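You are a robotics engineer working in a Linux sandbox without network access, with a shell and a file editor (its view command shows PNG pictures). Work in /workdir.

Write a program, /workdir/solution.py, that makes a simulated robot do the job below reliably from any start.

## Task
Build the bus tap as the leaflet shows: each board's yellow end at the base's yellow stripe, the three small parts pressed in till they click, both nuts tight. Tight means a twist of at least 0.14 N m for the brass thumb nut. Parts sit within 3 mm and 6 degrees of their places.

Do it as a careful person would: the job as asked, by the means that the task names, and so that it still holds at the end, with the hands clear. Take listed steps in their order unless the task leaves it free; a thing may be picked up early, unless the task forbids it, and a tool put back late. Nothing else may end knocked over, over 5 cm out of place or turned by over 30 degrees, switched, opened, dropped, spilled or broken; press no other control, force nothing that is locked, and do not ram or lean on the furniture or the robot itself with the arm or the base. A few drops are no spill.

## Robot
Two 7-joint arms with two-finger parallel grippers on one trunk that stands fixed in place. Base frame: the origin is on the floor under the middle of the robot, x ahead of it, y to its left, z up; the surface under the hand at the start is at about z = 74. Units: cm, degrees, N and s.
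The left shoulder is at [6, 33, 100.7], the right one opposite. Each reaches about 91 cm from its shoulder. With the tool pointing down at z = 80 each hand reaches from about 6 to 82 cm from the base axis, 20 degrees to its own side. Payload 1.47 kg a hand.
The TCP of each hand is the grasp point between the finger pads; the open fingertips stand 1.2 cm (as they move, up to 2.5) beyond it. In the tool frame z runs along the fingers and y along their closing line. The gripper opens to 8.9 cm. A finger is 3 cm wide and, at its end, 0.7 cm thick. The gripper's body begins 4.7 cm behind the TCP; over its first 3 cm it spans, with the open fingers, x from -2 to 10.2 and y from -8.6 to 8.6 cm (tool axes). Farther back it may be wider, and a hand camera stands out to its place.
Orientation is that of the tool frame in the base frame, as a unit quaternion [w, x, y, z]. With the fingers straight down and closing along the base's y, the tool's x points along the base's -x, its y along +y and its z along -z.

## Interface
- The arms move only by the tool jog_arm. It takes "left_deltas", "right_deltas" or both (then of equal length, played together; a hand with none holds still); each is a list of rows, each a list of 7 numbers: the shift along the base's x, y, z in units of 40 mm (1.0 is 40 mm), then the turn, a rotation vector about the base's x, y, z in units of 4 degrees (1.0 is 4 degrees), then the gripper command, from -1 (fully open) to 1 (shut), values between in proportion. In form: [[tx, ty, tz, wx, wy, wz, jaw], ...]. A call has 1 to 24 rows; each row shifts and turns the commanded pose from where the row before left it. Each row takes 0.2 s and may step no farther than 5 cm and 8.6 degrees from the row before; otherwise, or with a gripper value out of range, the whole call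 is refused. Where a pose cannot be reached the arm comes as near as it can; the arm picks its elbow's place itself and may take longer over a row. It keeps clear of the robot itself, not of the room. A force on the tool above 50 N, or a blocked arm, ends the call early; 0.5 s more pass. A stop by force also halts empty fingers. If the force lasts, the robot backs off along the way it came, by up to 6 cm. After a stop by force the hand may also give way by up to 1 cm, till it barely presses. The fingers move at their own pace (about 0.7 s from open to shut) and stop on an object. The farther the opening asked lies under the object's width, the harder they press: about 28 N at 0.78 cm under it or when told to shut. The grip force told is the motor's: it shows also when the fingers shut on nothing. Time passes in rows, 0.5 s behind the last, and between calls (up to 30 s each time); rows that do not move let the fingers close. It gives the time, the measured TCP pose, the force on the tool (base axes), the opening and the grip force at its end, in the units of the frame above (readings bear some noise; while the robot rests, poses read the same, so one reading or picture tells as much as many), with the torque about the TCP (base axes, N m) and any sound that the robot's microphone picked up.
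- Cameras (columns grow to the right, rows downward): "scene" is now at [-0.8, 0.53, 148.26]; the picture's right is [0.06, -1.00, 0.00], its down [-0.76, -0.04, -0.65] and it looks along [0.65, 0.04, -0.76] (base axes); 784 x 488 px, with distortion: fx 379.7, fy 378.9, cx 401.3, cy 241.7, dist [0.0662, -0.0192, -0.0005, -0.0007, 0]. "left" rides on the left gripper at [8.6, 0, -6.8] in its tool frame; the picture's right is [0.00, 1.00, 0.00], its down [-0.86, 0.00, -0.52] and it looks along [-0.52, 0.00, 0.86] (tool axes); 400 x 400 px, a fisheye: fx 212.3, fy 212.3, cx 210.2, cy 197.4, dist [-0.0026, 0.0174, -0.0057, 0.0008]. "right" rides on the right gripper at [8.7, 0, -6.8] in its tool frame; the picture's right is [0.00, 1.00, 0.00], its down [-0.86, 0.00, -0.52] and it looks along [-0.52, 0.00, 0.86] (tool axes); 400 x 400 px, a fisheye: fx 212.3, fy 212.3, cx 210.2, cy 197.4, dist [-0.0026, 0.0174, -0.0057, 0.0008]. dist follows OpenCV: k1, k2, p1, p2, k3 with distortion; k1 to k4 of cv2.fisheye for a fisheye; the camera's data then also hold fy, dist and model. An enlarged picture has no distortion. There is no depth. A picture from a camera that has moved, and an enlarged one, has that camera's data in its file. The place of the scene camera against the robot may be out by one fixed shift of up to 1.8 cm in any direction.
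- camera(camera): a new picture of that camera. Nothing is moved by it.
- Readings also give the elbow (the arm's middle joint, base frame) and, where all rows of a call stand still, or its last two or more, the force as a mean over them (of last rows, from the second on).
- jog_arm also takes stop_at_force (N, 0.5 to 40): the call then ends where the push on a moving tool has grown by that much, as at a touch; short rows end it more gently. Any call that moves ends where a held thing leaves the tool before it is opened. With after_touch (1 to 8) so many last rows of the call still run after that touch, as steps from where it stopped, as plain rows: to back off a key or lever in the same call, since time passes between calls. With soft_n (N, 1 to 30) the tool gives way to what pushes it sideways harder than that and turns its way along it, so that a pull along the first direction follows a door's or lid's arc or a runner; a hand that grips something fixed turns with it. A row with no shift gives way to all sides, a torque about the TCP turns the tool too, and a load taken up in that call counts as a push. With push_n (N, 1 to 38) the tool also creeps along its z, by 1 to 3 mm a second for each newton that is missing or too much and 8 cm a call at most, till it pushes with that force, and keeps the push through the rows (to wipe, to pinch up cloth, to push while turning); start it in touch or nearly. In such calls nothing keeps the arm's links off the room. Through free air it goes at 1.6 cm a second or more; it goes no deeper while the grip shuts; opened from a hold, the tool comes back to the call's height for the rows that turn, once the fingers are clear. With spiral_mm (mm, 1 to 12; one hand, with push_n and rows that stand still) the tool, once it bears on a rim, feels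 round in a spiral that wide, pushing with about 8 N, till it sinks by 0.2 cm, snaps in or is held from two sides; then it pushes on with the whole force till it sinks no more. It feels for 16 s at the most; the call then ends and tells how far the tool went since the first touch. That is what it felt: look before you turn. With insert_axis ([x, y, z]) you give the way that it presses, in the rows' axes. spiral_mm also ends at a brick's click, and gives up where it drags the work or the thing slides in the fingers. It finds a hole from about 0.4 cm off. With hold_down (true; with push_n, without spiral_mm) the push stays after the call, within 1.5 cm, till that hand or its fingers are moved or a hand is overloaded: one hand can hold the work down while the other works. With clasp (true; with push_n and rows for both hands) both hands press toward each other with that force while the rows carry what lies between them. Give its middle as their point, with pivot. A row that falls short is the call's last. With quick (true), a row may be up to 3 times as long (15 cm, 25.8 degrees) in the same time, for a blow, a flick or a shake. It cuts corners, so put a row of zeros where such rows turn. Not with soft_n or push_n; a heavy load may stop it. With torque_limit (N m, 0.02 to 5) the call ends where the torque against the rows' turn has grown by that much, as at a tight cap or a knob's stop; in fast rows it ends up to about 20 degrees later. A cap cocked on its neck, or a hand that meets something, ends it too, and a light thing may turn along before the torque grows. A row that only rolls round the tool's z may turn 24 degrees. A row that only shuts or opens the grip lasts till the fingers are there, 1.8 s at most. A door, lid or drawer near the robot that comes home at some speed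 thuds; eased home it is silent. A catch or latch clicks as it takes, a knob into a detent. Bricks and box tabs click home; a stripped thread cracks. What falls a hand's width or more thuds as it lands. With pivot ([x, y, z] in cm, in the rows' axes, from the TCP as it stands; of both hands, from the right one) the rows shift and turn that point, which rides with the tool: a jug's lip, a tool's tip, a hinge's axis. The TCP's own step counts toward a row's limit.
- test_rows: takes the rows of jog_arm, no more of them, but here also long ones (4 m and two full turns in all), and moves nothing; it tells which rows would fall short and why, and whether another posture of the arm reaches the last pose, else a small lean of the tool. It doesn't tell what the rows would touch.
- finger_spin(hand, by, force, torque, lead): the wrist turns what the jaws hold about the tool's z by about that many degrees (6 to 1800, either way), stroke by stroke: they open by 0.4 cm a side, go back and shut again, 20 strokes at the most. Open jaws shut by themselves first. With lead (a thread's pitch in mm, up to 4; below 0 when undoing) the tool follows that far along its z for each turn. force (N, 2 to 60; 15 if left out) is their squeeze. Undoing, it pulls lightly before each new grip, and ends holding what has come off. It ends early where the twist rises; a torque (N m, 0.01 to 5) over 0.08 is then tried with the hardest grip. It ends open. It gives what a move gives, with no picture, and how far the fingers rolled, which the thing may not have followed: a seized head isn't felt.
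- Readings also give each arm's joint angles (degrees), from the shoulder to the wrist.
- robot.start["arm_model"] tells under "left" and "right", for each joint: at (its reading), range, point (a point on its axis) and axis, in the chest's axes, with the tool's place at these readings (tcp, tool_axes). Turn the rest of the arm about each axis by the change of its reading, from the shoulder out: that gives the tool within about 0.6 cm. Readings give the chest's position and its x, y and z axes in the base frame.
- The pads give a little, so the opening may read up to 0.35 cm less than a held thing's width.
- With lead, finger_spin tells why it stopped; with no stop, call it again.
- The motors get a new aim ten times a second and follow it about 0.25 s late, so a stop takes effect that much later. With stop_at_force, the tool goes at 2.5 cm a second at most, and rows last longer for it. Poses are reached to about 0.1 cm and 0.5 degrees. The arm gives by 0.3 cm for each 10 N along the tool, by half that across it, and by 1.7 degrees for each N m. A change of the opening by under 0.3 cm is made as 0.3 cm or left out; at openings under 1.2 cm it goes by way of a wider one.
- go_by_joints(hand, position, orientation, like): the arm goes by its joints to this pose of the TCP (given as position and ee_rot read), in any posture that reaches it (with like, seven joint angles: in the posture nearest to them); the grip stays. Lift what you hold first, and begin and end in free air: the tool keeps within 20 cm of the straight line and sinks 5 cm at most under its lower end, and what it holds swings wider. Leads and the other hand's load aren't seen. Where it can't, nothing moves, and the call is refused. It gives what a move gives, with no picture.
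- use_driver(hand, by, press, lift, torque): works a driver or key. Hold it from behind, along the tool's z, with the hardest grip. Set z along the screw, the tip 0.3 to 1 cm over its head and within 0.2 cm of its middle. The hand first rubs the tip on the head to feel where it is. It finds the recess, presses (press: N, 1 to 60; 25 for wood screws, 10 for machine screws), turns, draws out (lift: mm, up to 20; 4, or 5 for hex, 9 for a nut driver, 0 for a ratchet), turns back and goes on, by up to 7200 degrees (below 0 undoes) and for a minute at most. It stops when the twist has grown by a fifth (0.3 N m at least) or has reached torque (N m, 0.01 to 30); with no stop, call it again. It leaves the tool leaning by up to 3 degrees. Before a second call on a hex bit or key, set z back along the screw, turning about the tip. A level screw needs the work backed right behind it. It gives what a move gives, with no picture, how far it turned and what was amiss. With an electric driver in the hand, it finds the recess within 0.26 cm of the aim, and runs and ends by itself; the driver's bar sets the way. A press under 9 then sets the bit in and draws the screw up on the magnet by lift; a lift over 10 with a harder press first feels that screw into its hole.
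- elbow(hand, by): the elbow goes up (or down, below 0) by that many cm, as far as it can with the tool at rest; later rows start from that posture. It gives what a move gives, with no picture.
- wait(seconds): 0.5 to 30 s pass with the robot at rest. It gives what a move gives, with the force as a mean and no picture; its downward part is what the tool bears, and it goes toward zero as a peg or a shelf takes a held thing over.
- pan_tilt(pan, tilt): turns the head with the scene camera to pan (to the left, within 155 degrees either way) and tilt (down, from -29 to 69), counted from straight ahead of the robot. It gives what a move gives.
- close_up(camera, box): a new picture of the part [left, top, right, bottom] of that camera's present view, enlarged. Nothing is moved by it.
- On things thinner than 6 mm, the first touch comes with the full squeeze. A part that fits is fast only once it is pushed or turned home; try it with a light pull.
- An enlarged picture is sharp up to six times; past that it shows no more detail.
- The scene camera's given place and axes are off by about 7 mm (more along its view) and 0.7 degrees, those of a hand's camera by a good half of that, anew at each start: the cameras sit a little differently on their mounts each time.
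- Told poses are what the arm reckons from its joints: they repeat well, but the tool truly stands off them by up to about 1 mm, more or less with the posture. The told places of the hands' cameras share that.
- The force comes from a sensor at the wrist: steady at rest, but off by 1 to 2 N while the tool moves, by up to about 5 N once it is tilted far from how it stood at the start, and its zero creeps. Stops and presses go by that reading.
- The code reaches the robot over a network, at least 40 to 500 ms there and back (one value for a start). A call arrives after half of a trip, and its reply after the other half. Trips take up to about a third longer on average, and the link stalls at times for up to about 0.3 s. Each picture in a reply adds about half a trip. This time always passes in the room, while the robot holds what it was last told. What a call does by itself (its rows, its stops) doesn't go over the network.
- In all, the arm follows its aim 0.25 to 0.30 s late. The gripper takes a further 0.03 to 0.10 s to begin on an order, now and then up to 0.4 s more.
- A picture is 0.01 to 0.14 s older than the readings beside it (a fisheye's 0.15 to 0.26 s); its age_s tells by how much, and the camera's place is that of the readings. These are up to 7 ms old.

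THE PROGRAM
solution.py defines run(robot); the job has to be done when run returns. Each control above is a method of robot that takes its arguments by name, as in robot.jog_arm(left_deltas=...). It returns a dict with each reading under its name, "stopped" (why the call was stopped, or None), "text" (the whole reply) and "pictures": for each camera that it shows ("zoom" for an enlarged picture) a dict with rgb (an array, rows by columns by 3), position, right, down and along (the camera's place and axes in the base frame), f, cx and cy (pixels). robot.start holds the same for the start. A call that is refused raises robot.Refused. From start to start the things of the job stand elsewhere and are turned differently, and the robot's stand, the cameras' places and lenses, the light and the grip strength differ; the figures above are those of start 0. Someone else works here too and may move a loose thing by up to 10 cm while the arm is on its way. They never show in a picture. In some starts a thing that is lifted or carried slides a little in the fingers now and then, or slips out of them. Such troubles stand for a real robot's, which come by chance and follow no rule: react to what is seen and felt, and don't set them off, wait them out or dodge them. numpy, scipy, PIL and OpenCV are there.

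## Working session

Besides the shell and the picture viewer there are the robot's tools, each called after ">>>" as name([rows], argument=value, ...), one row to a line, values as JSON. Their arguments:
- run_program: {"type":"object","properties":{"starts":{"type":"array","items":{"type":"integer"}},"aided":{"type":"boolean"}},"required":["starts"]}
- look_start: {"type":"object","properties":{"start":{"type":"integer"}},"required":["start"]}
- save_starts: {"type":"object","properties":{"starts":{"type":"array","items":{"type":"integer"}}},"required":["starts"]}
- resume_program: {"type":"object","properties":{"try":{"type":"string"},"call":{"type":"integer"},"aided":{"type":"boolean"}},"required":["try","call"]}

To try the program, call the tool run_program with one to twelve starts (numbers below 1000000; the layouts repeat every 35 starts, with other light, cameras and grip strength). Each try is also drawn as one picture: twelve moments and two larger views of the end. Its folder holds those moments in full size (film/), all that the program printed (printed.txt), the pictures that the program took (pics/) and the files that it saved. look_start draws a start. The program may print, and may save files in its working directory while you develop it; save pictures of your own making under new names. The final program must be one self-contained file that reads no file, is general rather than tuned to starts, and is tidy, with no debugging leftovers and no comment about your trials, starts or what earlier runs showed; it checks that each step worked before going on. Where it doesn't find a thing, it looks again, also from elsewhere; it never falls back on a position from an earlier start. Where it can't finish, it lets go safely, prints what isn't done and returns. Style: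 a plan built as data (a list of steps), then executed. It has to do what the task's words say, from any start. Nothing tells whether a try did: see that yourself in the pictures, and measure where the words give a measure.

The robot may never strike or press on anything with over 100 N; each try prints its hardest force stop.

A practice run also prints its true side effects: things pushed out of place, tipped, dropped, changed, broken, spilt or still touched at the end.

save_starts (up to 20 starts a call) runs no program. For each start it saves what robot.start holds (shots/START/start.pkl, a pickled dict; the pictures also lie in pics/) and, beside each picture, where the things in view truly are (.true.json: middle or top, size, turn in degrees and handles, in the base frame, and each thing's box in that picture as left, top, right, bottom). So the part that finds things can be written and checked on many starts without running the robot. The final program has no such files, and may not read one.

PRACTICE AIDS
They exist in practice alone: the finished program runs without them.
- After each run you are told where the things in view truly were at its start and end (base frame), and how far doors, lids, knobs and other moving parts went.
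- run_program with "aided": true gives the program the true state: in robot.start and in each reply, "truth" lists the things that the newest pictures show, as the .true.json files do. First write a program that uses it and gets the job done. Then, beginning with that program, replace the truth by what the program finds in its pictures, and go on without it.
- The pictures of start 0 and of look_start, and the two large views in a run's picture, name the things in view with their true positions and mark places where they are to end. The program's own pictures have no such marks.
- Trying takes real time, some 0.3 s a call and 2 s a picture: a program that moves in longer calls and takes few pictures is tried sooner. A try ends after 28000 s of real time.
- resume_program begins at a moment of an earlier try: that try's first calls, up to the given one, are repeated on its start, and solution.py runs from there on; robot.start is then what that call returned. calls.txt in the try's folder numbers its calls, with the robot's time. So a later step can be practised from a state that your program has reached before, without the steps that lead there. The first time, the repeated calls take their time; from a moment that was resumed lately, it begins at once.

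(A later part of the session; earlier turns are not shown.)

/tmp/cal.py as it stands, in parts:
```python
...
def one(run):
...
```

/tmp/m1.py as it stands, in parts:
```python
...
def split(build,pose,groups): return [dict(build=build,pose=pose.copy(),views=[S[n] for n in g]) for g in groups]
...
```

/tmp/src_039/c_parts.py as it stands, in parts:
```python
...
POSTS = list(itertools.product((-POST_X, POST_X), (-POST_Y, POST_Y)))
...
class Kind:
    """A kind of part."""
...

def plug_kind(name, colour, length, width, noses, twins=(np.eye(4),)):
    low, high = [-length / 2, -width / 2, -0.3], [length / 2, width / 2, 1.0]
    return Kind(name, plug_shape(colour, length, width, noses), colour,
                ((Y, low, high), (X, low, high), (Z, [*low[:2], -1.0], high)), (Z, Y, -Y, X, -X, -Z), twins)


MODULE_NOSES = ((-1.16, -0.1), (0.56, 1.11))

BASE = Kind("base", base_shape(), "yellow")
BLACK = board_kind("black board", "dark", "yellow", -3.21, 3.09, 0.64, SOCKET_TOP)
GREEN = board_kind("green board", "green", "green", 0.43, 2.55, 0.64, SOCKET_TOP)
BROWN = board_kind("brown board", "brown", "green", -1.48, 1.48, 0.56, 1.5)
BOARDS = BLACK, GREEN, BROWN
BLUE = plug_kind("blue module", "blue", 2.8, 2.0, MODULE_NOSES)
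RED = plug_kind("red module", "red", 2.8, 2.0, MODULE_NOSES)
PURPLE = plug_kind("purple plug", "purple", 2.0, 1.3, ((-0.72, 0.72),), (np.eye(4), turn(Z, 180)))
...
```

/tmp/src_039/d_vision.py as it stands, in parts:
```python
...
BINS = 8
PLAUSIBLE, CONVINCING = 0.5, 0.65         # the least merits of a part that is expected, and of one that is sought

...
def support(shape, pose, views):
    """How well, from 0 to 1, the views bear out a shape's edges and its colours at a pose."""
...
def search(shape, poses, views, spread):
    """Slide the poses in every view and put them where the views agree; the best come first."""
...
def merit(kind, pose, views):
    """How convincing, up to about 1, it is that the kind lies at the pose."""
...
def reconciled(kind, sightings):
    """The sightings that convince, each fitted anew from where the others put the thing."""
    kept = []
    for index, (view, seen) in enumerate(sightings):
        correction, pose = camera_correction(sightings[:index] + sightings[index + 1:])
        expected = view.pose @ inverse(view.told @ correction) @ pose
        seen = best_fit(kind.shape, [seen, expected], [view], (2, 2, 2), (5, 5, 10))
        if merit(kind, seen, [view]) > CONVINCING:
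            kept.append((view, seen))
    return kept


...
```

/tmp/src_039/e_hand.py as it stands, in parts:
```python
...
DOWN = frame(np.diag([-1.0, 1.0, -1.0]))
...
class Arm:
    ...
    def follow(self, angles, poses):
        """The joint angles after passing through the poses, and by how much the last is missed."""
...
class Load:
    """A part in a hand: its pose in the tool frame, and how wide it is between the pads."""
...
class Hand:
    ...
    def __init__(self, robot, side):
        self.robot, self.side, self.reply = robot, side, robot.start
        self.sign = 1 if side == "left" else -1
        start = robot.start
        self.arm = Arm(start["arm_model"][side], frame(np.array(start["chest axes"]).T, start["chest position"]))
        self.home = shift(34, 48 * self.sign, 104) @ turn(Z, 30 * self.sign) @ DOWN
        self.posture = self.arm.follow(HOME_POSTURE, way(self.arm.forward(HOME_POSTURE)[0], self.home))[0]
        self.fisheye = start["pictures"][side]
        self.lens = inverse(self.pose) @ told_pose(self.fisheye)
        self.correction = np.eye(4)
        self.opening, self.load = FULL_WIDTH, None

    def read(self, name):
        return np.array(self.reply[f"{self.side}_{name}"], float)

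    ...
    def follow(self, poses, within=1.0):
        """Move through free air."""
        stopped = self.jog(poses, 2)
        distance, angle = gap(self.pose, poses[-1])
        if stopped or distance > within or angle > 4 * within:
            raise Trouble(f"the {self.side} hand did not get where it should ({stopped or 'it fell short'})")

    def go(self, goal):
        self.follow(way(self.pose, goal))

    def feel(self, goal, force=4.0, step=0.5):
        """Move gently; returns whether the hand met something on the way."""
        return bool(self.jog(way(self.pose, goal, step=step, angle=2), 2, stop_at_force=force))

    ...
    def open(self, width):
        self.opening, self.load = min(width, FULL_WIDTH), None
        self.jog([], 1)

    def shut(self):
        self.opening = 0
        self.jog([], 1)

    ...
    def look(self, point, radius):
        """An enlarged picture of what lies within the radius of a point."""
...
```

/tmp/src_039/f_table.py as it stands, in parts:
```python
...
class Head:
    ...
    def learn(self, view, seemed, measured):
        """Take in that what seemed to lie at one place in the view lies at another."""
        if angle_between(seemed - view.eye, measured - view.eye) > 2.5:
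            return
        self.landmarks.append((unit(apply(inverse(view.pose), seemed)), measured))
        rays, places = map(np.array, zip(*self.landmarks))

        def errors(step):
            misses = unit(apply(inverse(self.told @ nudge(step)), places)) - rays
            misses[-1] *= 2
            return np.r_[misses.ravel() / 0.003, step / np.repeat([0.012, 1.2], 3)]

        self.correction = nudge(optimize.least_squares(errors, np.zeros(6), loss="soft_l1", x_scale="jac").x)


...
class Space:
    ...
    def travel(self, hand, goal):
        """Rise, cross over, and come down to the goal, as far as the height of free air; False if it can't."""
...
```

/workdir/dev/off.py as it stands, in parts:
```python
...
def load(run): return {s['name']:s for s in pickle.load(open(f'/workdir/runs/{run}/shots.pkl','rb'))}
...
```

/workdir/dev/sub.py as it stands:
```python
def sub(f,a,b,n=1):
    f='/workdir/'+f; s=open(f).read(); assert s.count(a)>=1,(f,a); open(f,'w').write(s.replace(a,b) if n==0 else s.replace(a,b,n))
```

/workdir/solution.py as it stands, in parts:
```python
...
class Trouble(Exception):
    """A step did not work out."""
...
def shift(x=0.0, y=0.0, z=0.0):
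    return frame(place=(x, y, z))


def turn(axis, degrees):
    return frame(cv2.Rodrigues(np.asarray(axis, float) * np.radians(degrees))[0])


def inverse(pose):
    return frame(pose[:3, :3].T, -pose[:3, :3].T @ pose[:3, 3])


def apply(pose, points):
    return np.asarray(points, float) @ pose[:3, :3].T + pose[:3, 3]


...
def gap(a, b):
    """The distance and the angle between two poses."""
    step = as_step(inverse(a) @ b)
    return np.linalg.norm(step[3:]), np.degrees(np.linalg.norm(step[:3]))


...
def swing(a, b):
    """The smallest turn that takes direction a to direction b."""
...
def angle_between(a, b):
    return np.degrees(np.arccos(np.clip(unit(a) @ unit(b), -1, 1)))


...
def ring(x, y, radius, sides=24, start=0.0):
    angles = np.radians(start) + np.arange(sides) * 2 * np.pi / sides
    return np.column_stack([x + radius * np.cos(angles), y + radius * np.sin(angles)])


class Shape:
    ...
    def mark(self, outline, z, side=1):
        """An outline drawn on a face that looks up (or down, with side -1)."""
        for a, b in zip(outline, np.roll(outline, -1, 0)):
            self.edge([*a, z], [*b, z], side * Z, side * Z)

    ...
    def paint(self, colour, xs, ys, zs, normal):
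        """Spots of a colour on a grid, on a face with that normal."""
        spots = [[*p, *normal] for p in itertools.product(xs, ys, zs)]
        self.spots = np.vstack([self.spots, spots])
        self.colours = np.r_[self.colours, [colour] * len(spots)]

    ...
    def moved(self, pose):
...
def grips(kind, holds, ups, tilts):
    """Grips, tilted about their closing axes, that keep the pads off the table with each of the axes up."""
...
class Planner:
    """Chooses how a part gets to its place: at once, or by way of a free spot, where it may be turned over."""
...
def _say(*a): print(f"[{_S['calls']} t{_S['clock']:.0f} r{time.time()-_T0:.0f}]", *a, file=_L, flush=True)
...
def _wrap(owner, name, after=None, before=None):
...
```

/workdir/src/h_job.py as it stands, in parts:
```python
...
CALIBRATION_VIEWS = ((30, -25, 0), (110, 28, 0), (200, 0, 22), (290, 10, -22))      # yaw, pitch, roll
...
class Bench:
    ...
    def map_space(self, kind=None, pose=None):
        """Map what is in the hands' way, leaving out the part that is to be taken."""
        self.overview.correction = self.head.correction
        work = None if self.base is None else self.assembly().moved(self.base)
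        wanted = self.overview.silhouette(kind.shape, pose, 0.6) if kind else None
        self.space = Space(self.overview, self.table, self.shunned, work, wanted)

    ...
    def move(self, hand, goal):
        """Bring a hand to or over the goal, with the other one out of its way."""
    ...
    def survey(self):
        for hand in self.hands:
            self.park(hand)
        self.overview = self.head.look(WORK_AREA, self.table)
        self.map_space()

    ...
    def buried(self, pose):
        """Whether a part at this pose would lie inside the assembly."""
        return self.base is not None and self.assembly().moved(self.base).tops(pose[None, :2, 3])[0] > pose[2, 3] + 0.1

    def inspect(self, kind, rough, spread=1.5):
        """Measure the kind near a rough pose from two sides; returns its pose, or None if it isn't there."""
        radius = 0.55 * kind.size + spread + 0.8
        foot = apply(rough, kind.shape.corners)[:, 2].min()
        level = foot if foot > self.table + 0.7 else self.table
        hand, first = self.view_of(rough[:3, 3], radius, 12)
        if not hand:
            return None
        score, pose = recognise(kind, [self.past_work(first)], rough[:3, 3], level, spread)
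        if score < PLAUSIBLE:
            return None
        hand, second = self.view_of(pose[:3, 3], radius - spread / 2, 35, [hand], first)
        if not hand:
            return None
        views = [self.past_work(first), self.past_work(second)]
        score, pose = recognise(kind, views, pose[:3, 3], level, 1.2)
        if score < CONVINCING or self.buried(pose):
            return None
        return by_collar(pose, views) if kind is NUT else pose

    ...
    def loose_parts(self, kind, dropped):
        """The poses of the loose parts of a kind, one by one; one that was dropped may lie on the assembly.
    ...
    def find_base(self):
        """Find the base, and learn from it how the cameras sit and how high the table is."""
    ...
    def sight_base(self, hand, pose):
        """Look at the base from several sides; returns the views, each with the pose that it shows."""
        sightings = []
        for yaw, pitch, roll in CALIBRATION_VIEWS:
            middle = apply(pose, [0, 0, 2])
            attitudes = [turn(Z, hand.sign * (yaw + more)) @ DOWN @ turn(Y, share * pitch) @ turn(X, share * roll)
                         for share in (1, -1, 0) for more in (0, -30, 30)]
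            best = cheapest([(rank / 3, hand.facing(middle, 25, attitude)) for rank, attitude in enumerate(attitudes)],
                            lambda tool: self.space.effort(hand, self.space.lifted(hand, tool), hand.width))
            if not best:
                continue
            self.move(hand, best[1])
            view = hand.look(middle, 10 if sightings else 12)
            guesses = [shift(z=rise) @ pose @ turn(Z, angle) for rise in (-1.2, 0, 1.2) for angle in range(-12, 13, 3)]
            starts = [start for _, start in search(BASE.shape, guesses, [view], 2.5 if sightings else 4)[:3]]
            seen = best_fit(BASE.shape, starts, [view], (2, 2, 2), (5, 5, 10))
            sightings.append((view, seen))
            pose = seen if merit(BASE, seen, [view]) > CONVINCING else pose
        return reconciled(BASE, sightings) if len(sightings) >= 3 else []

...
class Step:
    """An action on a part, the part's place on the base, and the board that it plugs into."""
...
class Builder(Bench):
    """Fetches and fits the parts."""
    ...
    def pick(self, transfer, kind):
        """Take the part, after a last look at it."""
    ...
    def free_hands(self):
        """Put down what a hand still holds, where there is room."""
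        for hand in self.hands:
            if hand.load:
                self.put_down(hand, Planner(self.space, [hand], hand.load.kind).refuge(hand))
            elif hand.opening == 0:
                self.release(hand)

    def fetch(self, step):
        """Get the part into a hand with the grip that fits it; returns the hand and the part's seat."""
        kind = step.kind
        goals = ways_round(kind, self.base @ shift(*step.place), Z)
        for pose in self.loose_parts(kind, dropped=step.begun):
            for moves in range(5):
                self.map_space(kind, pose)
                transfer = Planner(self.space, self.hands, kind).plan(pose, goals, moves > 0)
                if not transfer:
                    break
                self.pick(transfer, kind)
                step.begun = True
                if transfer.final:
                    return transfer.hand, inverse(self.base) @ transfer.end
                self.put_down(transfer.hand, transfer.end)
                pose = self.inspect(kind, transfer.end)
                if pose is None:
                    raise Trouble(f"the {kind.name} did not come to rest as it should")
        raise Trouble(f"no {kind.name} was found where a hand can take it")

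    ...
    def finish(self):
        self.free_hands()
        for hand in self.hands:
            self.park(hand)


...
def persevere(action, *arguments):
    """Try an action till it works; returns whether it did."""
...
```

```bash
cd /workdir; python3 - <<'E'
import re,glob,numpy as np,collections
D=collections.defaultdict(list); S=collections.defaultdict(list)
for f in sorted(glob.glob('/workdir/runs/03[0-9]_*/log.txt')):
    kind=None
    for l in open(f):
        m=re.search(r'===== \w+ ([a-z ]+) \[',l)
        if m: kind=m.group(1)
        m=re.search(r'recognise ([a-z ]+) \[(\d+), (\d+)\]\s+([\d.]+) \[([^\]]*)\]',l)
        if m and float(m.group(4))>0.62:
            e,c=map(float,m.group(5).split()); D[m.group(1)].append((c,e,float(m.group(4)),f.split('/')[3],m.group(3)))
        m=re.search(r'merit seating (\d+) ([\d.]+) \[([^\]]*)\]',l)
        if m and float(m.group(2))>0.55:
            e,c=map(float,m.group(3).split()); S[kind].append((c,e,float(m.group(2)),f.split('/')[3],m.group(1)))
for T in (D,S):
  for k,v in T.items():
    v.sort(); print(k,len(v),'median',v[len(v)//2][0]); [print('    ',x) for x in v[:4]]
  print()
E
```

```text
black board 57 median 0.93
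     (0.68, 0.6, 0.65, '033_start124', '91')
     (0.7, 0.63, 0.68, '039_start318', '126')
     (0.79, 0.74, 0.83, '030_start0', '70')
     (0.8, 0.69, 0.83, '033_start111', '46')
blue module 101 median 0.91
     (0.67, 0.72, 0.75, '039_start318', '455')
     (0.71, 0.5, 0.68, '039_start318', '485')
     (0.72, 0.65, 0.73, '039_start318', '718')
     (0.8, 0.48, 0.63, '039_start318', '672')
red module 67 median 0.96
     (0.72, 0.53, 0.64, '032_start77', '128')
     (0.86, 0.72, 0.98, '039_start322', '128')
     (0.87, 0.64, 0.88, '039_start319', '129')
     (0.88, 0.71, 0.99, '039_start321', '127')
spacer 247 median 0.93
     (0.64, 0.71, 0.74, '032_start73', '588')
     (0.64, 0.76, 0.75, '032_start49', '441')
     (0.67, 0.56, 0.82, '038_start215', '425')
     (0.67, 0.69, 0.72, '031_start56', '927')
green board 61 median 0.9
     (0.37, 0.78, 0.66, '039_start326', '348')
     (0.38, 0.69, 0.63, '039_start326', '292')
     (0.74, 0.71, 0.8, '030_start0', '432')
     (0.8, 0.77, 0.83, '030_start4', '337')
purple plug 188 median 0.98
     (0.81, 0.77, 0.79, '033_start110', '328')
     (0.84, 0.71, 0.78, '038_start230', '428')
     (0.85, 0.62, 0.83, '039_start330', '333')
     (0.85, 0.64, 0.71, '038_start238', '286')
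brown board 49 median 0.92
     (0.68, 0.52, 0.88, '033_start111', '687')
     (0.7, 0.74, 0.77, '039_start325', '506')
     (0.7, 0.91, 0.87, '033_start118', '487')
     (0.81, 0.86, 0.87, '032_start65', '522')
nut 183 median 0.95
     (0.42, 0.91, 0.77, '038_start230', '774')
     (0.65, 0.66, 0.85, '038_start243', '665')
     (0.65, 0.76, 0.81, '039_start330', '590')
     (0.66, 0.72, 0.85, '038_start230', '752')
base 1 median 0.64
     (0.64, 0.53, 0.74, '033_start111', '1056')

black board 54 median 0.92
     (0.75, 0.76, 0.76, '032_start78', '75')
     (0.77, 0.82, 0.8, '032_start51', '77')
     (0.79, 0.84, 0.83, '039_start316', '76')
     (0.83, 0.8, 0.81, '033_start115', '76')
blue module 49 median 0.92
     (0.84, 0.82, 0.91, '033_start120', '115')
     (0.84, 0.93, 0.98, '033_start115', '114')
     (0.88, 0.92, 0.98, '039_start325', '117')
     (0.88, 0.96, 1.04, '031_start57', '180')
red module 53 median 0.98
     (0.62, 0.72, 0.7, '038_start210', '229')
     (0.62, 0.72, 0.71, '038_start210', '252')
     (0.91, 0.87, 0.95, '038_start210', '236')
     (0.92, 0.91, 1.0, '039_start319', '183')
spacer 193 median 0.78
     (0.5, 0.9, 0.78, '038_start215', '195')
     (0.58, 0.9, 0.81, '033_start115', '197')
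     (0.59, 0.88, 0.79, '038_start215', '400')
     (0.63, 0.85, 0.78, '033_start115', '387')
green board 49 median 0.9
     (0.42, 0.82, 0.7, '039_start326', '378')
     (0.75, 0.89, 0.85, '039_start316', '270')
     (0.77, 0.85, 0.83, '033_start115', '282')
     (0.77, 0.86, 0.83, '031_start53', '306')
purple plug 49 median 1.0
     (0.8, 0.56, 0.64, '033_start131', '390')
     (0.92, 0.76, 0.81, '039_start323', '396')
     (0.95, 0.83, 0.87, '033_start118', '359')
     (0.97, 0.8, 0.85, '032_start78', '362')
brown board 47 median 0.86
     (0.67, 0.91, 0.84, '039_start330', '514')
     (0.69, 0.91, 0.84, '032_start51', '639')
     (0.7, 0.88, 0.83, '038_start241', '589')
     (0.73, 0.89, 0.84, '038_start238', '538')
nut 171 median 0.56
     (0.06, 0.88, 0.64, '039_start324', '570')
     (0.07, 0.85, 0.62, '030_start4', '692')
     (0.13, 0.88, 0.66, '039_start324', '613')
     (0.28, 0.68, 0.56, '030_start2', '618')
```

```bash
cd /workdir; grep -n -A8 -B6 "774\]" runs/038_start230/log.txt | cut -c1-180; cat dev/sub.py
```

```text
112-[232 t485 r731]   track 232 far [-0.02 -0.05] -0.06 [0.88 1.  ] board [-0.02 -0.06] -0.06 
113-[233 t485 r734]    merit seating 233 0.97 [0.84 0.95] [ 1.63 -0.07  1.97]/[-0.2 -0.5  0.9] 
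114-[233 t485 r734]   seating 0.09
115-[233 t485 r734] ===== stack spacer [-4.3   0.    1.96] False
116-[238 t494 r755]   recognise spacer [238] scene 0.90 [0.87 0.95]  [ 62.3  -17.24  75.24]/[79.6 -0.4 -0.3] 
117-[241 t501 r764]   recognise spacer [241]  0.97 [0.97 0.98]  [ 62.21 -17.47  75.44]/[79.7 12.7 -3.7] 
118:[244 t507 r774]   recognise spacer [241, 244]  0.88 [0.84 0.98]  [ 62.2 -17.2  75.4]/[79.7  0.1 -0.1] 
119:[244 t507 r774]   plan right FINAL cost 0.96 w5.2 o6.4 gc0.00 [ 62.2  -17.2   77.34] yaw-100 tilt0 -> [42.84  9.   78.93] yaw177 tilt1 0.1s
120-[249 t518 r788]    merit pick 249 0.74 [0.76 0.68] [ 62.19 -17.17  75.4 ]/[-100.3   -0.1    0.1] 
121-[256 t531 r805]   picked 5.13 offset [-0.02  0.    0.08] [ 48.  41. -39.  98.  31.  52. -83.]
122-[259 t536 r817]   track 259 far [-0.11  0.04] -0.07 [0.92 1.  ] 
123-[261 t539 r824]   load 261 moved [ 0.03 -0.01  0.03] [-0.   0.1 -0.1] [0.67 0.53] 
124-[261 t539 r824]   track 261  [ 0.02 -0.01] 0.04 [0.88 0.98] 
125-[262 t542 r827]   lined up: off [ 0.02  0.01 -0.  ] [-0.1  0.1 -0.1] [ 96.  36. -56. 104.  35.  58.  29.]
126-[263 t544 r832]      jog_arm right {'push_n': 7} [42.69, 9.03, 82.64] F [-0.3, -0.2, -0.3] T [0.03, -0.06, -0.01] w 5.13   
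127-[263 t544 r832]       off press [0.01 0.01 3.61] [ 0.1 -0.1  0. ]
--
353-[752 t1564 r2830]   recognise nut [749, 752]  0.85 [0.72 0.66]  [44.97 26.81 74.75]/[-112.    -0.1 -179.9] 
354-[752 t1564 r2831]   plan left stage cost 1.25 w2.1 o3.3 gc0.49 [45.39 27.66 76.99] yaw-117 tilt30 -> [44.97 25.03 76.88] yaw-90 tilt40 1.7s
355-[758 t1579 r2850]    merit pick 758 0.90 [0.88 0.94] [45.03 26.85 74.75]/[ 63.    0.1 179.9] 
356-[762 t1587 r2861]   picked 2.04 offset [0.03 0.   0.04] [ 60.  40. -70. 126.  61.  80.  16.]
357-[766 t1601 r2886]      jog_arm left {'stop_at_force': 3} [44.99, 24.98, 76.88] F [0.0, -0.1, 1.8] T [-0.16, -0.01, -0.05] w 2.04 stopped in row 11 (left hand): the force on the
358-[771 t1609 r2900]   recognise nut [771]  0.75 [0.96 0.25]  [45.05 26.31 75.1 ]/[-94.8 -90.    8.7] 
359:[774 t1614 r2908]   recognise nut [771, 774]  0.77 [0.91 0.42]  [45.07 26.31 75.15]/[-70.9 -89.9 -15.3] 
360-[774 t1614 r2908]   plan left stage cost 0.93 w2.1 o3.3 gc0.43 [44.97 27.74 77.04] yaw-86 tilt30 -> [45.07 25.02 76.91] yaw-90 tilt40 0.3s
361-[779 t1624 r2921]    merit pick 779 0.79 [0.92 0.5 ] [45.1  26.42 75.15]/[-87.  -89.9   1.4] 
362-[786 t1637 r2936]   picked 2.04 offset [ 0.02  0.   -0.06] [ 70.  33. -78. 140.  73.  67.  35.]
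363-[789 t1646 r2952]      jog_arm left {'stop_at_force': 4.0} [45.09, 25.0, 78.58] F [0.0, -0.1, 1.7] T [-0.2, -0.01, -0.04] w 0.0 stopped in row 19 (left hand): the held thing le
364-[789 t1646 r2952] !! carry_out the nut slipped out of the fingers
365-[789 t1646 r2952] ===== stack nut [-4.3  -2.    6.58] True
366-[799 t1668 r2982]   track 799 far [-0.01  0.01] 0.01 [0.91 1.  ] 
367-[800 t1668 r2984]    merit seating 800 0.42 [0.51 0.22] [-4.29 -2.01  7.13]/[-0.   0.2 -0.2] 
def sub(f,a,b,n=1):
    f='/workdir/'+f; s=open(f).read(); assert s.count(a)>=1,(f,a); open(f,'w').write(s.replace(a,b) if n==0 else s.replace(a,b,n))
```

```bash
cd /workdir; python3 - <<'E'
exec(open('/workdir/dev/sub.py').read())
# --- calibration
sub('src/h_job.py','''        sightings = []
        for yaw, pitch, roll in CALIBRATION_VIEWS:''','''        sightings, doubt = [], 6.0
        for yaw, pitch, roll in CALIBRATION_VIEWS:''')
sub('src/h_job.py','''hand.look(middle, 10 if sightings else 12)''','''hand.look(middle, 7.5 + doubt)''')
sub('src/h_job.py','''search(BASE.shape, guesses, [view], 2.5 if sightings else 4)[:3]]''','''search(BASE.shape, guesses, [view], doubt)[:3]]''')
sub('src/h_job.py','''            pose = seen if merit(BASE, seen, [view]) > CONVINCING else pose
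''','''            if merit(BASE, seen, [view]) > CERTAIN:
                pose, doubt = seen, 2.5
''')
sub('src/d_vision.py','''PLAUSIBLE, CONVINCING = 0.5, 0.65         # the least merits of a part that is expected, and of one that is sought''',
'''# the least merits of a part that is expected, of one that is sought, and of one that a camera is gauged by
PLAUSIBLE, CONVINCING, CERTAIN = 0.5, 0.65, 0.75''')
sub('src/d_vision.py','''        if merit(kind, seen, [view]) > CONVINCING:
            kept''','''        if merit(kind, seen, [view]) > CERTAIN:
            kept''')
sub('src/f_table.py','''        if angle_between(seemed - view.eye, measured - view.eye) > 2.5:''','''        if self.landmarks and angle_between(seemed - view.eye, measured - view.eye) > 2.5:''')
# --- identity
sub('src/h_job.py','''        if score < CONVINCING or self.buried(pose):
            return None
''','''        other_board = kind in BOARDS and support(kind.shape, pose, views)[1] < 0.55
        if score < CONVINCING or other_board or self.buried(pose):
            return None
''')
# --- undersides
sub('src/c_parts.py','''def plug_kind(''','''def underside_kind(board, colour):
    """A board that lies upside down and is taken by its long edges; its frame is turned over with it."""
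    shape = board.shape.moved(OVER)
    for x, y in POSTS:
        shape.mark(ring(x, y, 0.315, 12), 0)
    shape.paint(colour, np.linspace(-4.5, 4.5, 6), [-1.2, 0, 1.2], [0], Z)
    return Kind(board.name, shape, colour, tuple((Y, [x - 1, -2.8, -0.8], [x + 1, 2.8, 0]) for x in (0, -3, 3)))


def plug_kind(''')
sub('src/c_parts.py','''MODULE_NOSES = ''','''OVER = turn(X, 180)
MODULE_NOSES = ''')
sub('src/c_parts.py','''BOARDS = BLACK, GREEN, BROWN
''','''BOARDS = BLACK, GREEN, BROWN
UNDERSIDES = {board: underside_kind(board, colour) for board, colour in zip(BOARDS, ("dark", "green", "brown"))}
''')
sub('src/e_hand.py','''        self.posture = self.arm.follow(''','''        self.meeting = shift(50, 0, 102) @ swing(-Z, -self.sign * Y) @ turn(Z, 160 * self.sign) @ DOWN
        self.posture = self.arm.follow(''')
sub('src/h_job.py','''    def fetch(self, step):''','''    def hand_over(self, giver, kind):
        """The other hand takes over a board from its far side, where it shows as this kind."""
        taker = next(hand for hand in self.hands if hand is not giver)
        self.move(giver, giver.meeting)
        pose = giver.pose @ giver.load.pose @ OVER
        grip = min(grips(kind, kind.holds[:1], [Z], [0]),
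                   key=lambda option: option.cost + gap(pose @ option.pose, taker.meeting)[1] / 90)
        tool, empty = pose @ grip.pose, taker
        taker.open(grip.opening)
        if not self.space.travel(taker, tool @ shift(z=-16)):
            raise Trouble("the hands can't meet")
        try:
            taker.go(tool @ shift(z=-2.5))
            taker.feel(tool)
            taker.shut()
            if abs(taker.width - grip.width) > 0.35:
                raise Trouble(f"the fingers did not get hold of the {kind.name}")
            taker.load, empty = Load(kind, inverse(taker.pose) @ pose, grip.width), giver
        finally:
            empty.open(empty.width + 1.5)
            empty.go(empty.pose @ shift(z=-16))

    def turn_over(self, board):
        """Bring a board that lies upside down into a hand, the right way up; returns whether there was one."""
        kind = UNDERSIDES[board]
        for pose in self.loose_parts(kind, dropped=True):
            self.map_space(kind, pose)
            choices = grips(kind, kind.holds, [Z], [0])
            transfer = Planner(self.space, self.hands, kind).transfer(choices, [pose], [(0, pose)])
            if transfer:
                self.pick(transfer, kind)
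                self.hand_over(transfer.hand, board)
                return True
        return False

    def fetch(self, step):''')
sub('src/h_job.py','''        raise Trouble(f"no {kind.name} was found where''','''        if kind in BOARDS and self.turn_over(kind):
            raise Trouble(f"the {kind.name} had to be turned over first")
        raise Trouble(f"no {kind.name} was found where''')
E
cat > dev/over.py <<'E'

def _run(robot):
    b = Builder(robot); b.find_base()
    for board in BOARDS:
        def flip():
            b.free_hands(); b.survey(); _say('===== flip', board.name)
            hand, _ = b.fetch(Step(Builder.stack, board, (0, 0, 4.5)))
            _say('handing'); b.hand_over(hand, UNDERSIDES[board])
            for h in b.hands: _say(h.side, h.pose[:3,3], h.width, h.read('contact_force'))
            b.free_hands()
        print('flipped', board.name, persevere(flip))
    b.finish(); b.survey()
    for board in BOARDS:
        def back():
            b.free_hands(); b.survey(); _say('===== back', board.name)
            print(b.turn_over(board)); b.free_hands()
        print('back', board.name, persevere(back))
    b.finish(); b.survey()
_wrap(Hand, 'feel', lambda r, m, h, goal, *a, **k: _say('    feel', h.side, r, apply(inverse(goal), h.pose[:3,3]), h.read('contact_force')))
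_wrap(Hand, 'shut', lambda r, m, h: _say('    shut', h.side, h.read('width'), h.read('contact_force'), h.read('wrist_torque')))
E
dev/make.sh 0 2; cat dev/over.py >> solution.py
```

```text
2161 solution.py
```

>>> run_program(starts=[318], aided=true)

```text
start 318: the program ran to its end; ended at 874 s after 415 calls; force stops 0; side effects: none; picture: runs/040_start318/film.png
truly, at the start (base frame, cm): bus tap base middle [59.3, 5.8, 78.2], turned 40.0 degrees; black interface board middle [66.7, 31.0, 76.1], turned -27.0 degrees; green driver board middle [70.7, 38.8, 76.1], turned -27.0 degrees; brown perfboard middle [59.6, 24.6, 76.3], turned 142.0 degrees; white spacer bar middle [73.5, -21.0, 75.3], turned 77.0 degrees; white spacer bar middle [66.2, -7.4, 75.4], turned -161.0 degrees; white spacer bar middle [47.3, -10.6, 75.2], turned -139.0 degrees; white spacer bar middle [84.3, -19.2, 75.4], turned -158.0 degrees; blue transceiver module middle [71.3, 11.7, 75.2], turned -48.0 degrees; red isolator module middle [61.8, -14.3, 75.2], turned -174.0 degrees; purple resistor plug middle [43.3, -0.5, 74.6], turned -59.0 degrees; brass thumb nut middle [76.0, 9.1, 74.9], turned 14.0 degrees; brass thumb nut middle [71.7, 5.2, 74.9], turned -37.0 degrees; teal battery cell middle [63.3, -28.5, 78.1], turned -90.0 degrees; teal battery cell middle [61.3, -33.3, 78.1], turned -90.0 degrees; teal battery cell middle [67.3, -28.5, 78.1], turned -90.0 degrees
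truly, at the end (base frame, cm): bus tap base middle [59.3, 5.8, 78.2], turned 40.0 degrees; black interface board middle [45.3, -27.0, 74.5], turned 135.0 degrees; green driver board middle [44.9, 21.3, 74.5], turned -90.0 degrees; brown perfboard middle [50.8, 39.5, 74.7], turned -90.0 degrees; white spacer bar middle [73.5, -21.0, 75.3], turned 77.0 degrees; white spacer bar middle [66.2, -7.4, 75.4], turned -161.0 degrees; white spacer bar middle [47.3, -10.6, 75.2], turned -139.0 degrees; white spacer bar middle [84.3, -19.2, 75.4], turned -158.0 degrees; blue transceiver module middle [71.3, 11.7, 75.2], turned -48.0 degrees; red isolator module middle [61.8, -14.3, 75.2], turned -174.0 degrees; purple resistor plug middle [43.3, -0.5, 74.6], turned -59.0 degrees; brass thumb nut middle [76.0, 9.1, 74.9], turned 14.0 degrees; brass thumb nut middle [71.7, 5.2, 74.9], turned -37.0 degrees; teal battery cell middle [61.3, -33.3, 78.1], turned -90.0 degrees; new gear middle [62.2, 57.1, 74.8], turned -90.0 degrees; teal battery cell middle [65.3, -33.3, 78.1], turned -90.0 degrees
flipped black board True
flipped green board True
flipped brown board True
False
back black board True
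Trouble: the green board slipped out of the fingers.
True
back green board True
True
Trouble: the brown board slipped out of the fingers.
False
back brown board True
calls 415 clock 873.7 real 1289
```

```bash
cd /workdir; grep -v "calibration\|TEST" runs/040_start318/log.txt | cut -c1-210 | grep -v "recognise.* 0\.[0-4][0-9] \[" | head -150
```

```text
[10 t19 r30]    merit sight_base 10 0.43 [0.4  0.49] [57.48  4.97 76.21]/[40.   1.3 -0.8]   TRUE d[ 1.8   0.75 -0.96] yaw40.0 tilt0
[13 t26 r38]    merit sight_base 13 0.94 [0.92 0.96] [59.18  5.94 75.27]/[40.5 -0.2 -0. ]   TRUE d[ 0.13 -0.13 -0.02] yaw40.0 tilt0
[16 t31 r46]    merit sight_base 16 0.91 [0.89 0.97] [59.44  5.87 75.19]/[40.3 -0.4 -0.5]   TRUE d[-0.1  -0.08  0.06] yaw40.0 tilt0
[19 t36 r52]    merit sight_base 19 0.95 [0.93 1.  ] [59.51  6.03 75.3 ]/[40.7 -0.2  0.1]   TRUE d[-0.2  -0.22 -0.05] yaw40.0 tilt0
[25 t54 r75]    merit sight_base 25 0.90 [0.85 1.  ] [60.6   5.73 74.68]/[40.6 -0.8 -1.1]   TRUE d[-1.23  0.05  0.57] yaw40.0 tilt0
[28 t61 r83]    merit sight_base 28 0.98 [0.98 1.  ] [59.84  5.28 74.13]/[40.3 -0.3  0. ]   TRUE d[-0.53  0.53  1.12] yaw40.0 tilt0
[31 t67 r92]    merit sight_base 31 0.95 [0.93 1.  ] [58.47  5.66 74.18]/[40.3 -0.1 -0.4]   TRUE d[0.85 0.12 1.07] yaw40.0 tilt0
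[34 t71 r98]    merit sight_base 34 0.95 [0.92 1.  ] [58.78  6.55 74.39]/[40.2  0.1 -0.3]   TRUE d[ 0.52 -0.77  0.86] yaw40.0 tilt0
[34 t71 r99]       25 [-0.67 -0.11  0.23] [ 0.01 -0.05 -0.08] [0.85 1.  ]
[34 t71 r99]       28 [ 0.42 -0.03  0.  ] [0.01 0.02 0.01] [0.97 1.  ]
[34 t71 r99]       31 [ 0.09 -0.05 -0.06] [-0.   -0.    0.01] [0.93 1.  ]
[34 t71 r99]       34 [-0.07  0.29 -0.13] [-0.03  0.02  0.08] [0.92 1.  ]
[34 t71 r99]       10 [ 0.02 -0.    0.03] [-0.04  0.    0.06] [0.91 1.  ]
[34 t71 r99]       13 [ 0.16 -0.14 -0.03] [ 0.    0.05 -0.02] [0.92 0.96]
[34 t71 r99]       16 [-0.29 -0.03 -0.11] [ 0.05 -0.03 -0.02] [0.88 0.97]
[34 t71 r99]       19 [0.03 0.19 0.1 ] [-0.01 -0.01 -0.04] [0.93 1.  ]
[34 t71 r99] table 74.17
[39 t83 r115] ===== flip black board
[40 t83 r119]   recognise black board [40] scene 0.89 [0.84 0.99]  [68.15 31.35 74.66]/[-27.4  -0.1   0.2]   TRUE d[-1.17 -0.49  0.95] yaw-27.0 tilt0
[43 t89 r126]   recognise black board [43]  0.65 [0.63 0.67]  [66.8  31.12 74.73]/[-27.2   8.2   2.7]   TRUE d[ 0.12 -0.2   0.84] yaw-27.0 tilt0
[46 t95 r136]   recognise black board [43, 46]  0.87 [0.83 0.94]  [66.97 31.04 75.69]/[-26.9  -0.1   0.7]   TRUE d[ 0.01 -0.17 -0.08] yaw-27.0 tilt0
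[46 t95 r136]   plan left FINAL cost 1.03 w1.3 o2.5 gc0.29 [66.89 31.03 78.54] yaw-27 tilt1 -> [59.27  5.96 82.62] yaw40 tilt0 0.0s
[50 t105 r147]     feel left False [-0.02 -0.    0.02] [-0.2  0.2  0.2]
[51 t105 r149]    merit pick 51 0.93 [0.9 1. ] [67.05 31.04 75.69]/[-26.8  -0.    0.7]   TRUE d[-0.07 -0.17 -0.08] yaw-27.0 tilt0
[53 t110 r153]     feel left False [ 0.01 -0.02 -0.05] [0.  0.1 0.2]
[54 t111 r156]     shut left 1.28 [-0.2 -0.1  0.6] [-0.05 -0.03  0.  ]
[55 t112 r160]   picked 1.28 offset [0.02 0.   0.07] [ 50.  69. -76.  87.  67.  77. 121.]
[55 t112 r160] handing
[64 t137 r228]     feel right False [-0.01 -0.02 -0.03] [-0.2  0.7 -1.2]
[65 t139 r233]     shut right 5.6 [-0.9  0.6  0.8] [ 0.    0.04 -0.12]
[67 t142 r239] left [ 50.07  15.99 101.99] 2.8 [-0.7 -0.3 -0.6]
[67 t142 r239] right [ 50.12  -4.52 101.94] 5.6 [-0.9  0.6  0.8]
[75 t172 r289]     feel right False [0.06 0.02 0.13] [0.2 0.1 0.2]
[76 t175 r294]     feel right False [ 0.01 -0.11 -0.04] [ 0.3 -0.4  2.2]
[83 t187 r311] ===== flip green board
[84 t187 r314]   recognise green board [84] scene 0.87 [0.83 0.97]  [71.89 39.28 74.84]/[-27.3  -0.2   0.2]   TRUE d[-0.91 -0.62  0.77] yaw-27.0 tilt0
[87 t193 r321]   recognise green board [87]  0.87 [0.86 0.89]  [70.95 38.92 75.63]/[-26.9   0.2   0.3]   TRUE d[ 0.03 -0.25 -0.02] yaw-27.0 tilt0
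[90 t199 r332]   recognise green board [87, 90]  0.86 [0.82 0.91]  [70.98 38.88 75.72]/[-26.9  -0.2   0.9]   TRUE d[ 0.   -0.22 -0.1 ] yaw-27.0 tilt0
[90 t199 r332]   plan left FINAL cost 1.55 w1.3 o2.5 gc0.29 [72.28 38.17 78.57] yaw153 tilt1 -> [60.46  6.97 82.63] yaw-140 tilt0 0.0s
[94 t208 r342]     feel left False [-0.03 -0.02 -0.01] [-0.1  0.2  0.1]
[95 t208 r344]    merit pick 95 0.86 [0.82 0.94] [70.92 38.89 75.72]/[-26.9  -0.1   0.8]   TRUE d[ 0.06 -0.22 -0.11] yaw-27.0 tilt0
[97 t213 r349]     feel left False [-0.    0.03 -0.02] [-0.4  0.3  0.3]
[98 t214 r351]     shut left 1.24 [-0.3  0.4  0.2] [-0.05 -0.04  0.  ]
[99 t216 r354]   picked 1.24 offset [0.   0.   0.03] [ 28.  63. -57.  70.  51.  71. -54.]
[99 t216 r354] handing
[108 t239 r395]     feel right False [0.06 0.02 0.06] [-0.1  1.  -1.2]
[109 t241 r399]     shut right 5.6 [-0.7  0.4  1.6] [ 0.3   0.   -0.02]
[111 t244 r404] left [ 49.96  16.01 102.  ] 2.8 [-0.8 -0.2 -0.6]
[111 t244 r404] right [ 48.7   -4.4  101.47] 5.6 [-0.7  0.4  1.6]
[119 t274 r447]     feel right False [-0.03 -0.04  0.08] [0.  0.2 0.1]
[120 t278 r452]     feel right False [ 0.07  0.03 -0.05] [0.2 0.1 0.2]
[126 t289 r466] ===== flip brown board
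[127 t289 r468]   recognise brown board [127] scene 0.64 [0.81 0.74]  [60.26 25.21 74.86]/[142.   15.2  -3.2]   TRUE d[-0.71 -0.51  0.64] yaw142.0 tilt15
[131 t295 r476]   recognise brown board [131]  0.92 [0.92 0.91]  [59.54 24.95 75.47]/[142.3  15.   -2.5]   TRUE d[-0.   -0.26  0.03] yaw142.0 tilt15
[134 t301 r483]   recognise brown board [131, 134]  0.89 [0.71 0.96]  [59.56 24.89 75.51]/[142.   14.5  -3.3]   TRUE d[-0.02 -0.19 -0.01] yaw142.0 tilt15
[134 t301 r483]   plan left FINAL cost 0.73 w1.1 o2.3 gc0.03 [58.9  25.2  78.26] yaw142 tilt15 -> [59.32  6.   82.62] yaw40 tilt0 0.0s
[138 t311 r493]     feel left False [ 0.02 -0.01 -0.02] [-0.5  0.4  0.2]
[139 t311 r494]    merit pick 139 0.88 [0.84 0.96] [59.5  24.95 75.51]/[142.3  14.5  -3.3]   TRUE d[ 0.04 -0.25 -0.01] yaw142.0 tilt15
[141 t315 r498]     feel left False [ 0.03 -0.03 -0.05] [-0.3  0.2 -0.2]
[145 t321 r503]     shut left 1.2 [-0.5  0.2  0.2] [-0.03 -0.06  0.  ]
[146 t323 r506]   picked 1.2 offset [-0.02  0.    0.03] [ 56.  29. -49. 123.  51.  32. -67.]
[146 t323 r506] handing
[155 t345 r538]     feel right False [-0.03  0.   -0.04] [-0.3  0.7 -1.2]
[156 t347 r541]     shut right 5.6 [-0.6  0.3 -0.6] [ 0.16  0.01 -0.08]
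[158 t351 r546] left [ 50.06  16.02 102.04] 2.6 [-0.9  0.4 -0.6]
[158 t351 r546] right [ 49.98  -4.52 102.05] 5.6 [-0.6  0.3 -0.6]
[166 t381 r592]     feel right False [-0.1  -0.07  0.  ] [ 0.  -0.2  0.1]
[167 t385 r597]     feel right False [ 0.04 -0.01 -0.16] [0.3 0.2 2.3]
[175 t397 r617] ===== back black board
[178 t403 r626]   from hand [59.34  6.02 75.27] []
[185 t418 r646]   recognise black board [185]  0.57 [0.39 1.  ]  [ 26.43 -47.96  75.16]/[90.8 -0.  -0. ]   TRUE d[18.86 21.27 -0.17] yaw135.0 tilt180
[195 t437 r671]   from hand [72.   -4.   74.17] []
[198 t445 r683]   from hand [ 72.   -28.    74.17] []
[203 t457 r698]   from hand [72.   22.   74.17] []
[206 t465 r710]   from hand [72.   44.   74.17] []
[211 t477 r727]   from hand [48.   -4.   74.17] []
[214 t483 r737]   from hand [ 48.   -28.    74.17] []
[219 t492 r750]   recognise black board [219]  -0.09 [0. 0.]  [52.12 41.98 75.15]/[-153.1    6.4   18.8]   TRUE d[ -7.21 -69.01  -0.22] yaw135.0 tilt180
[219 t492 r751]   from hand [48.   22.   74.17] []
[222 t499 r760]   from hand [48.   44.   74.17] []
[225 t504 r766] ===== back green board
[228 t509 r772]   from hand [59.34  6.02 75.27] []
[231 t514 r778]   recognise green board [231] scene 0.79 [0.83 0.98]  [45.25 21.4  74.47]/[-44.8  -7.4  -0.3]   TRUE d[-0.27 -0.27  0.46] yaw-45.0 tilt172
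[234 t518 r783]   recognise green board [234]  0.96 [0.95 0.99]  [44.87 21.25 74.91]/[-44.6  -7.6   0.4]   TRUE d[ 0.1  -0.12  0.02] yaw-45.0 tilt172
[237 t525 r790]   recognise green board [234, 237]  0.92 [0.87 0.99]  [44.87 21.24 74.92]/[-44.5  -7.8   1.1]   TRUE d[ 0.1  -0.11  0.  ] yaw-45.0 tilt172
[241 t535 r800]     feel left False [-0.01 -0.03  0.03] [-1.   0.5 -0.5]
[242 t535 r801]    merit pick 242 0.89 [0.85 1.  ] [44.84 21.23 74.92]/[-44.6  -7.9   1.1]   TRUE d[ 0.12 -0.11  0.  ] yaw-45.0 tilt172
[244 t539 r806]     feel left False [ 0.05 -0.04 -0.06] [-0.9  0.6 -0.4]
[248 t546 r813]     shut left 5.6 [-0.8  0.6 -0.4] [-0.09 -0.12  0.  ]
[249 t548 r817]   picked 5.6 offset [ 0.01  0.   -0.04] [ 48.   8. -28. 144.  17.  22. -40.]
[251 t551 r824]      jog_arm left {} [50.01, 0.05, 101.98] F [-0.8, 0.7, -0.5] T [-0.12, -0.11, 0.0] w 0.0 stopped in row 13 (left hand): the held thing left the tool; the commanded pose is now the thud 
[251 t551 r824] !! follow the green board slipped out of the fingers clock: 551.4; left_position: [50.01, 0.05, 101.98]; left_ee_rot: [0.02, 0.984, -0.175, 0.003]; left_contact_force: [-0.8, 0.7, -0.5]; left_wr
[257 t561 r837] ===== back green board
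[260 t567 r843]   from hand [59.34  6.02 75.27] []
[263 t572 r851]   recognise green board [263] scene 0.77 [0.88 0.98]  [32.49 15.05 74.35]/[130.1  -7.3   0.2]   TRUE d[-0.25 -0.26  0.57] yaw130.0 tilt172
[266 t576 r858]   recognise green board [266]  0.97 [0.95 1.  ]  [32.21 14.9  74.86]/[130.2  -7.8  -0.9]   TRUE d[ 0.03 -0.12  0.07] yaw130.0 tilt172
[269 t582 r865]   recognise green board [266, 269]  0.95 [0.95 0.93]  [32.2  14.89 74.88]/[130.2  -7.4  -0.3]   TRUE d[ 0.04 -0.11  0.05] yaw130.0 tilt172
[273 t590 r874]     feel left False [-0.04  0.01  0.02] [-1.4  1.2 -0.3]
[274 t590 r875]    merit pick 274 0.90 [0.86 1.  ] [32.2  14.92 74.88]/[130.2  -7.5  -0.3]   TRUE d[ 0.04 -0.13  0.05] yaw130.0 tilt172
[276 t595 r880]     feel left False [-0.07  0.   -0.04] [-1.3  1.3 -0.5]
[280 t601 r887]     shut left 5.6 [-1.6  1.8  3.4] [-0.23 -0.11 -0.02]
[281 t603 r890]   picked 5.6 offset [-0.    0.    0.05] [ 38.   2.  -1. 147.  -3.  38. -10.]
[290 t624 r932]     feel right False [-0.04  0.02 -0.01] [-0.1  0.6 -1.4]
[291 t626 r934]     shut right 1.28 [0.4 0.8 0.8] [ 0.15 -0.03 -0.14]
[300 t650 r979]     feel right False [ 0.02 -0.02 -0.  ] [ 0.3  0.  -0.1]
[301 t653 r985]      jog_arm right {'stop_at_force': 3} [44.95, 19.53, 76.95] F [0.5, 0.2, 0.6] T [-0.04, 0.06, 0.0] w 1.24 stopped in row 11 (right hand): the force on the tool changed by as much as was asked;
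[301 t653 r985]     feel right True [ 0.05 -0.   -0.16] [0.5 0.2 0.6]
[307 t664 r997] ===== back brown board
[310 t669 r1006]   from hand [59.34  6.02 75.27] []
[313 t677 r1017]   recognise brown board [313] scene 0.74 [0.87 1.  ]  [ 51.53 -38.9   74.86]/[134.9   0.2  -0.3]   TRUE d[-0.46 -0.08  0.59] yaw135.0 tilt180
[316 t681 r1025]   recognise brown board [316]  0.89 [0.92 0.83]  [ 51.01 -39.12  75.27]/[135.9   0.3  -0.1]   TRUE d[0.07 0.14 0.18] yaw135.0 tilt180
[319 t687 r1032]   recognise brown board [316, 319]  0.88 [0.8  0.91]  [ 51.   -39.02  75.5 ]/[135.8   0.3  -0.3]   TRUE d[ 0.08  0.03 -0.05] yaw135.0 tilt180
[323 t695 r1038]     feel right False [0.01 0.08 0.07] [0.5 0.  0.2]
[324 t695 r1039]    merit pick 324 0.83 [0.8  0.89] [ 51.01 -38.94  75.5 ]/[135.8   0.3  -0.3]   TRUE d[ 0.06 -0.04 -0.05] yaw135.0 tilt180
[326 t700 r1044]     feel right False [ 0.01 -0.04  0.  ] [ 0.4 -0.1 -0.1]
[329 t704 r1049]     shut right 5.64 [ 0.2 -0.4  0.2] [ 0.04  0.03 -0.01]
[330 t706 r1051]   picked 5.64 offset [-0.03  0.    0.03] [ 69.  37. -75. 134.  51.  48.   3.]
[339 t729 r1089]     feel left False [ 0.02 -0.02 -0.1 ] [-1.5  3.4 -1.7]
[340 t730 r1091]     shut left 1.2 [-0.2  3.5 -1. ] [-0.25  0.13  0.41]
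[349 t759 r1139]      jog_arm left {} [50.92, 38.99, 87.71] F [-1.4, 1.1, -0.6] T [-0.17, -0.19, 0.01] w 0.0 stopped in row 6 (left hand): the held thing left the tool; the commanded pose is now the  thud 
[349 t759 r1139] !! follow the brown board slipped out of the fingers clock: 758.8; left_position: [50.92, 38.99, 87.71]; left_ee_rot: [0.001, 0.71, 0.705, -0.002]; left_contact_force: [-1.4, 1.1, -0.6]; left_m
[355 t771 r1153] ===== back brown board
[358 t776 r1161]   from hand [59.34  6.02 75.27] []
[361 t784 r1170]   recognise brown board [361] scene 0.62 [0.92 0.78]  [50.5  39.18 74.64]/[-89.5   0.2  -0.5]   TRUE d[0.31 0.   0.81] yaw-90.0 tilt0
[379 t808 r1208]   recognise brown board [379]  0.53 [0.74 0.79]  [87.31 -4.48 74.89]/[-92.6  -6.6  -0.8]   TRUE d[-36.51  43.76   0.59] yaw-90.0 tilt0
[379 t808 r1208]   from hand [72.   -4.   74.17] []
[385 t820 r1221]   from hand [ 72.   -28.    74.17] []
[390 t830 r1233]   from hand [72.   22.   74.17] []
[393 t836 r1241]   recognise brown board [393]  0.51 [0.73 0.  ]  [50.39 41.63 75.68]/[-179.5   -7.3    0.8]   TRUE d[ 0.2  -2.12 -0.19] yaw-90.0 tilt0
[393 t836 r1241]   from hand [72.   44.   74.17] []
[398 t846 r1252]   from hand [48.   -4.   74.17] []
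[401 t850 r1258]   from hand [ 48.   -28.    74.17] []
[406 t857 r1266]   recognise brown board [406]  0.71 [0.83 0.44]  [50.19 47.04 75.67]/[-87.3   0.    0. ]   TRUE d[ 0.62 -7.85 -0.22] yaw-90.0 tilt0
[406 t857 r1266]   from hand [48.   22.   74.17] ['[50.19 47.04 75.67]/[-87.3   0.    0. ]']
[412 t868 r1282]   from hand [48.   44.   74.17] []
[415 t874 r1289] end
```

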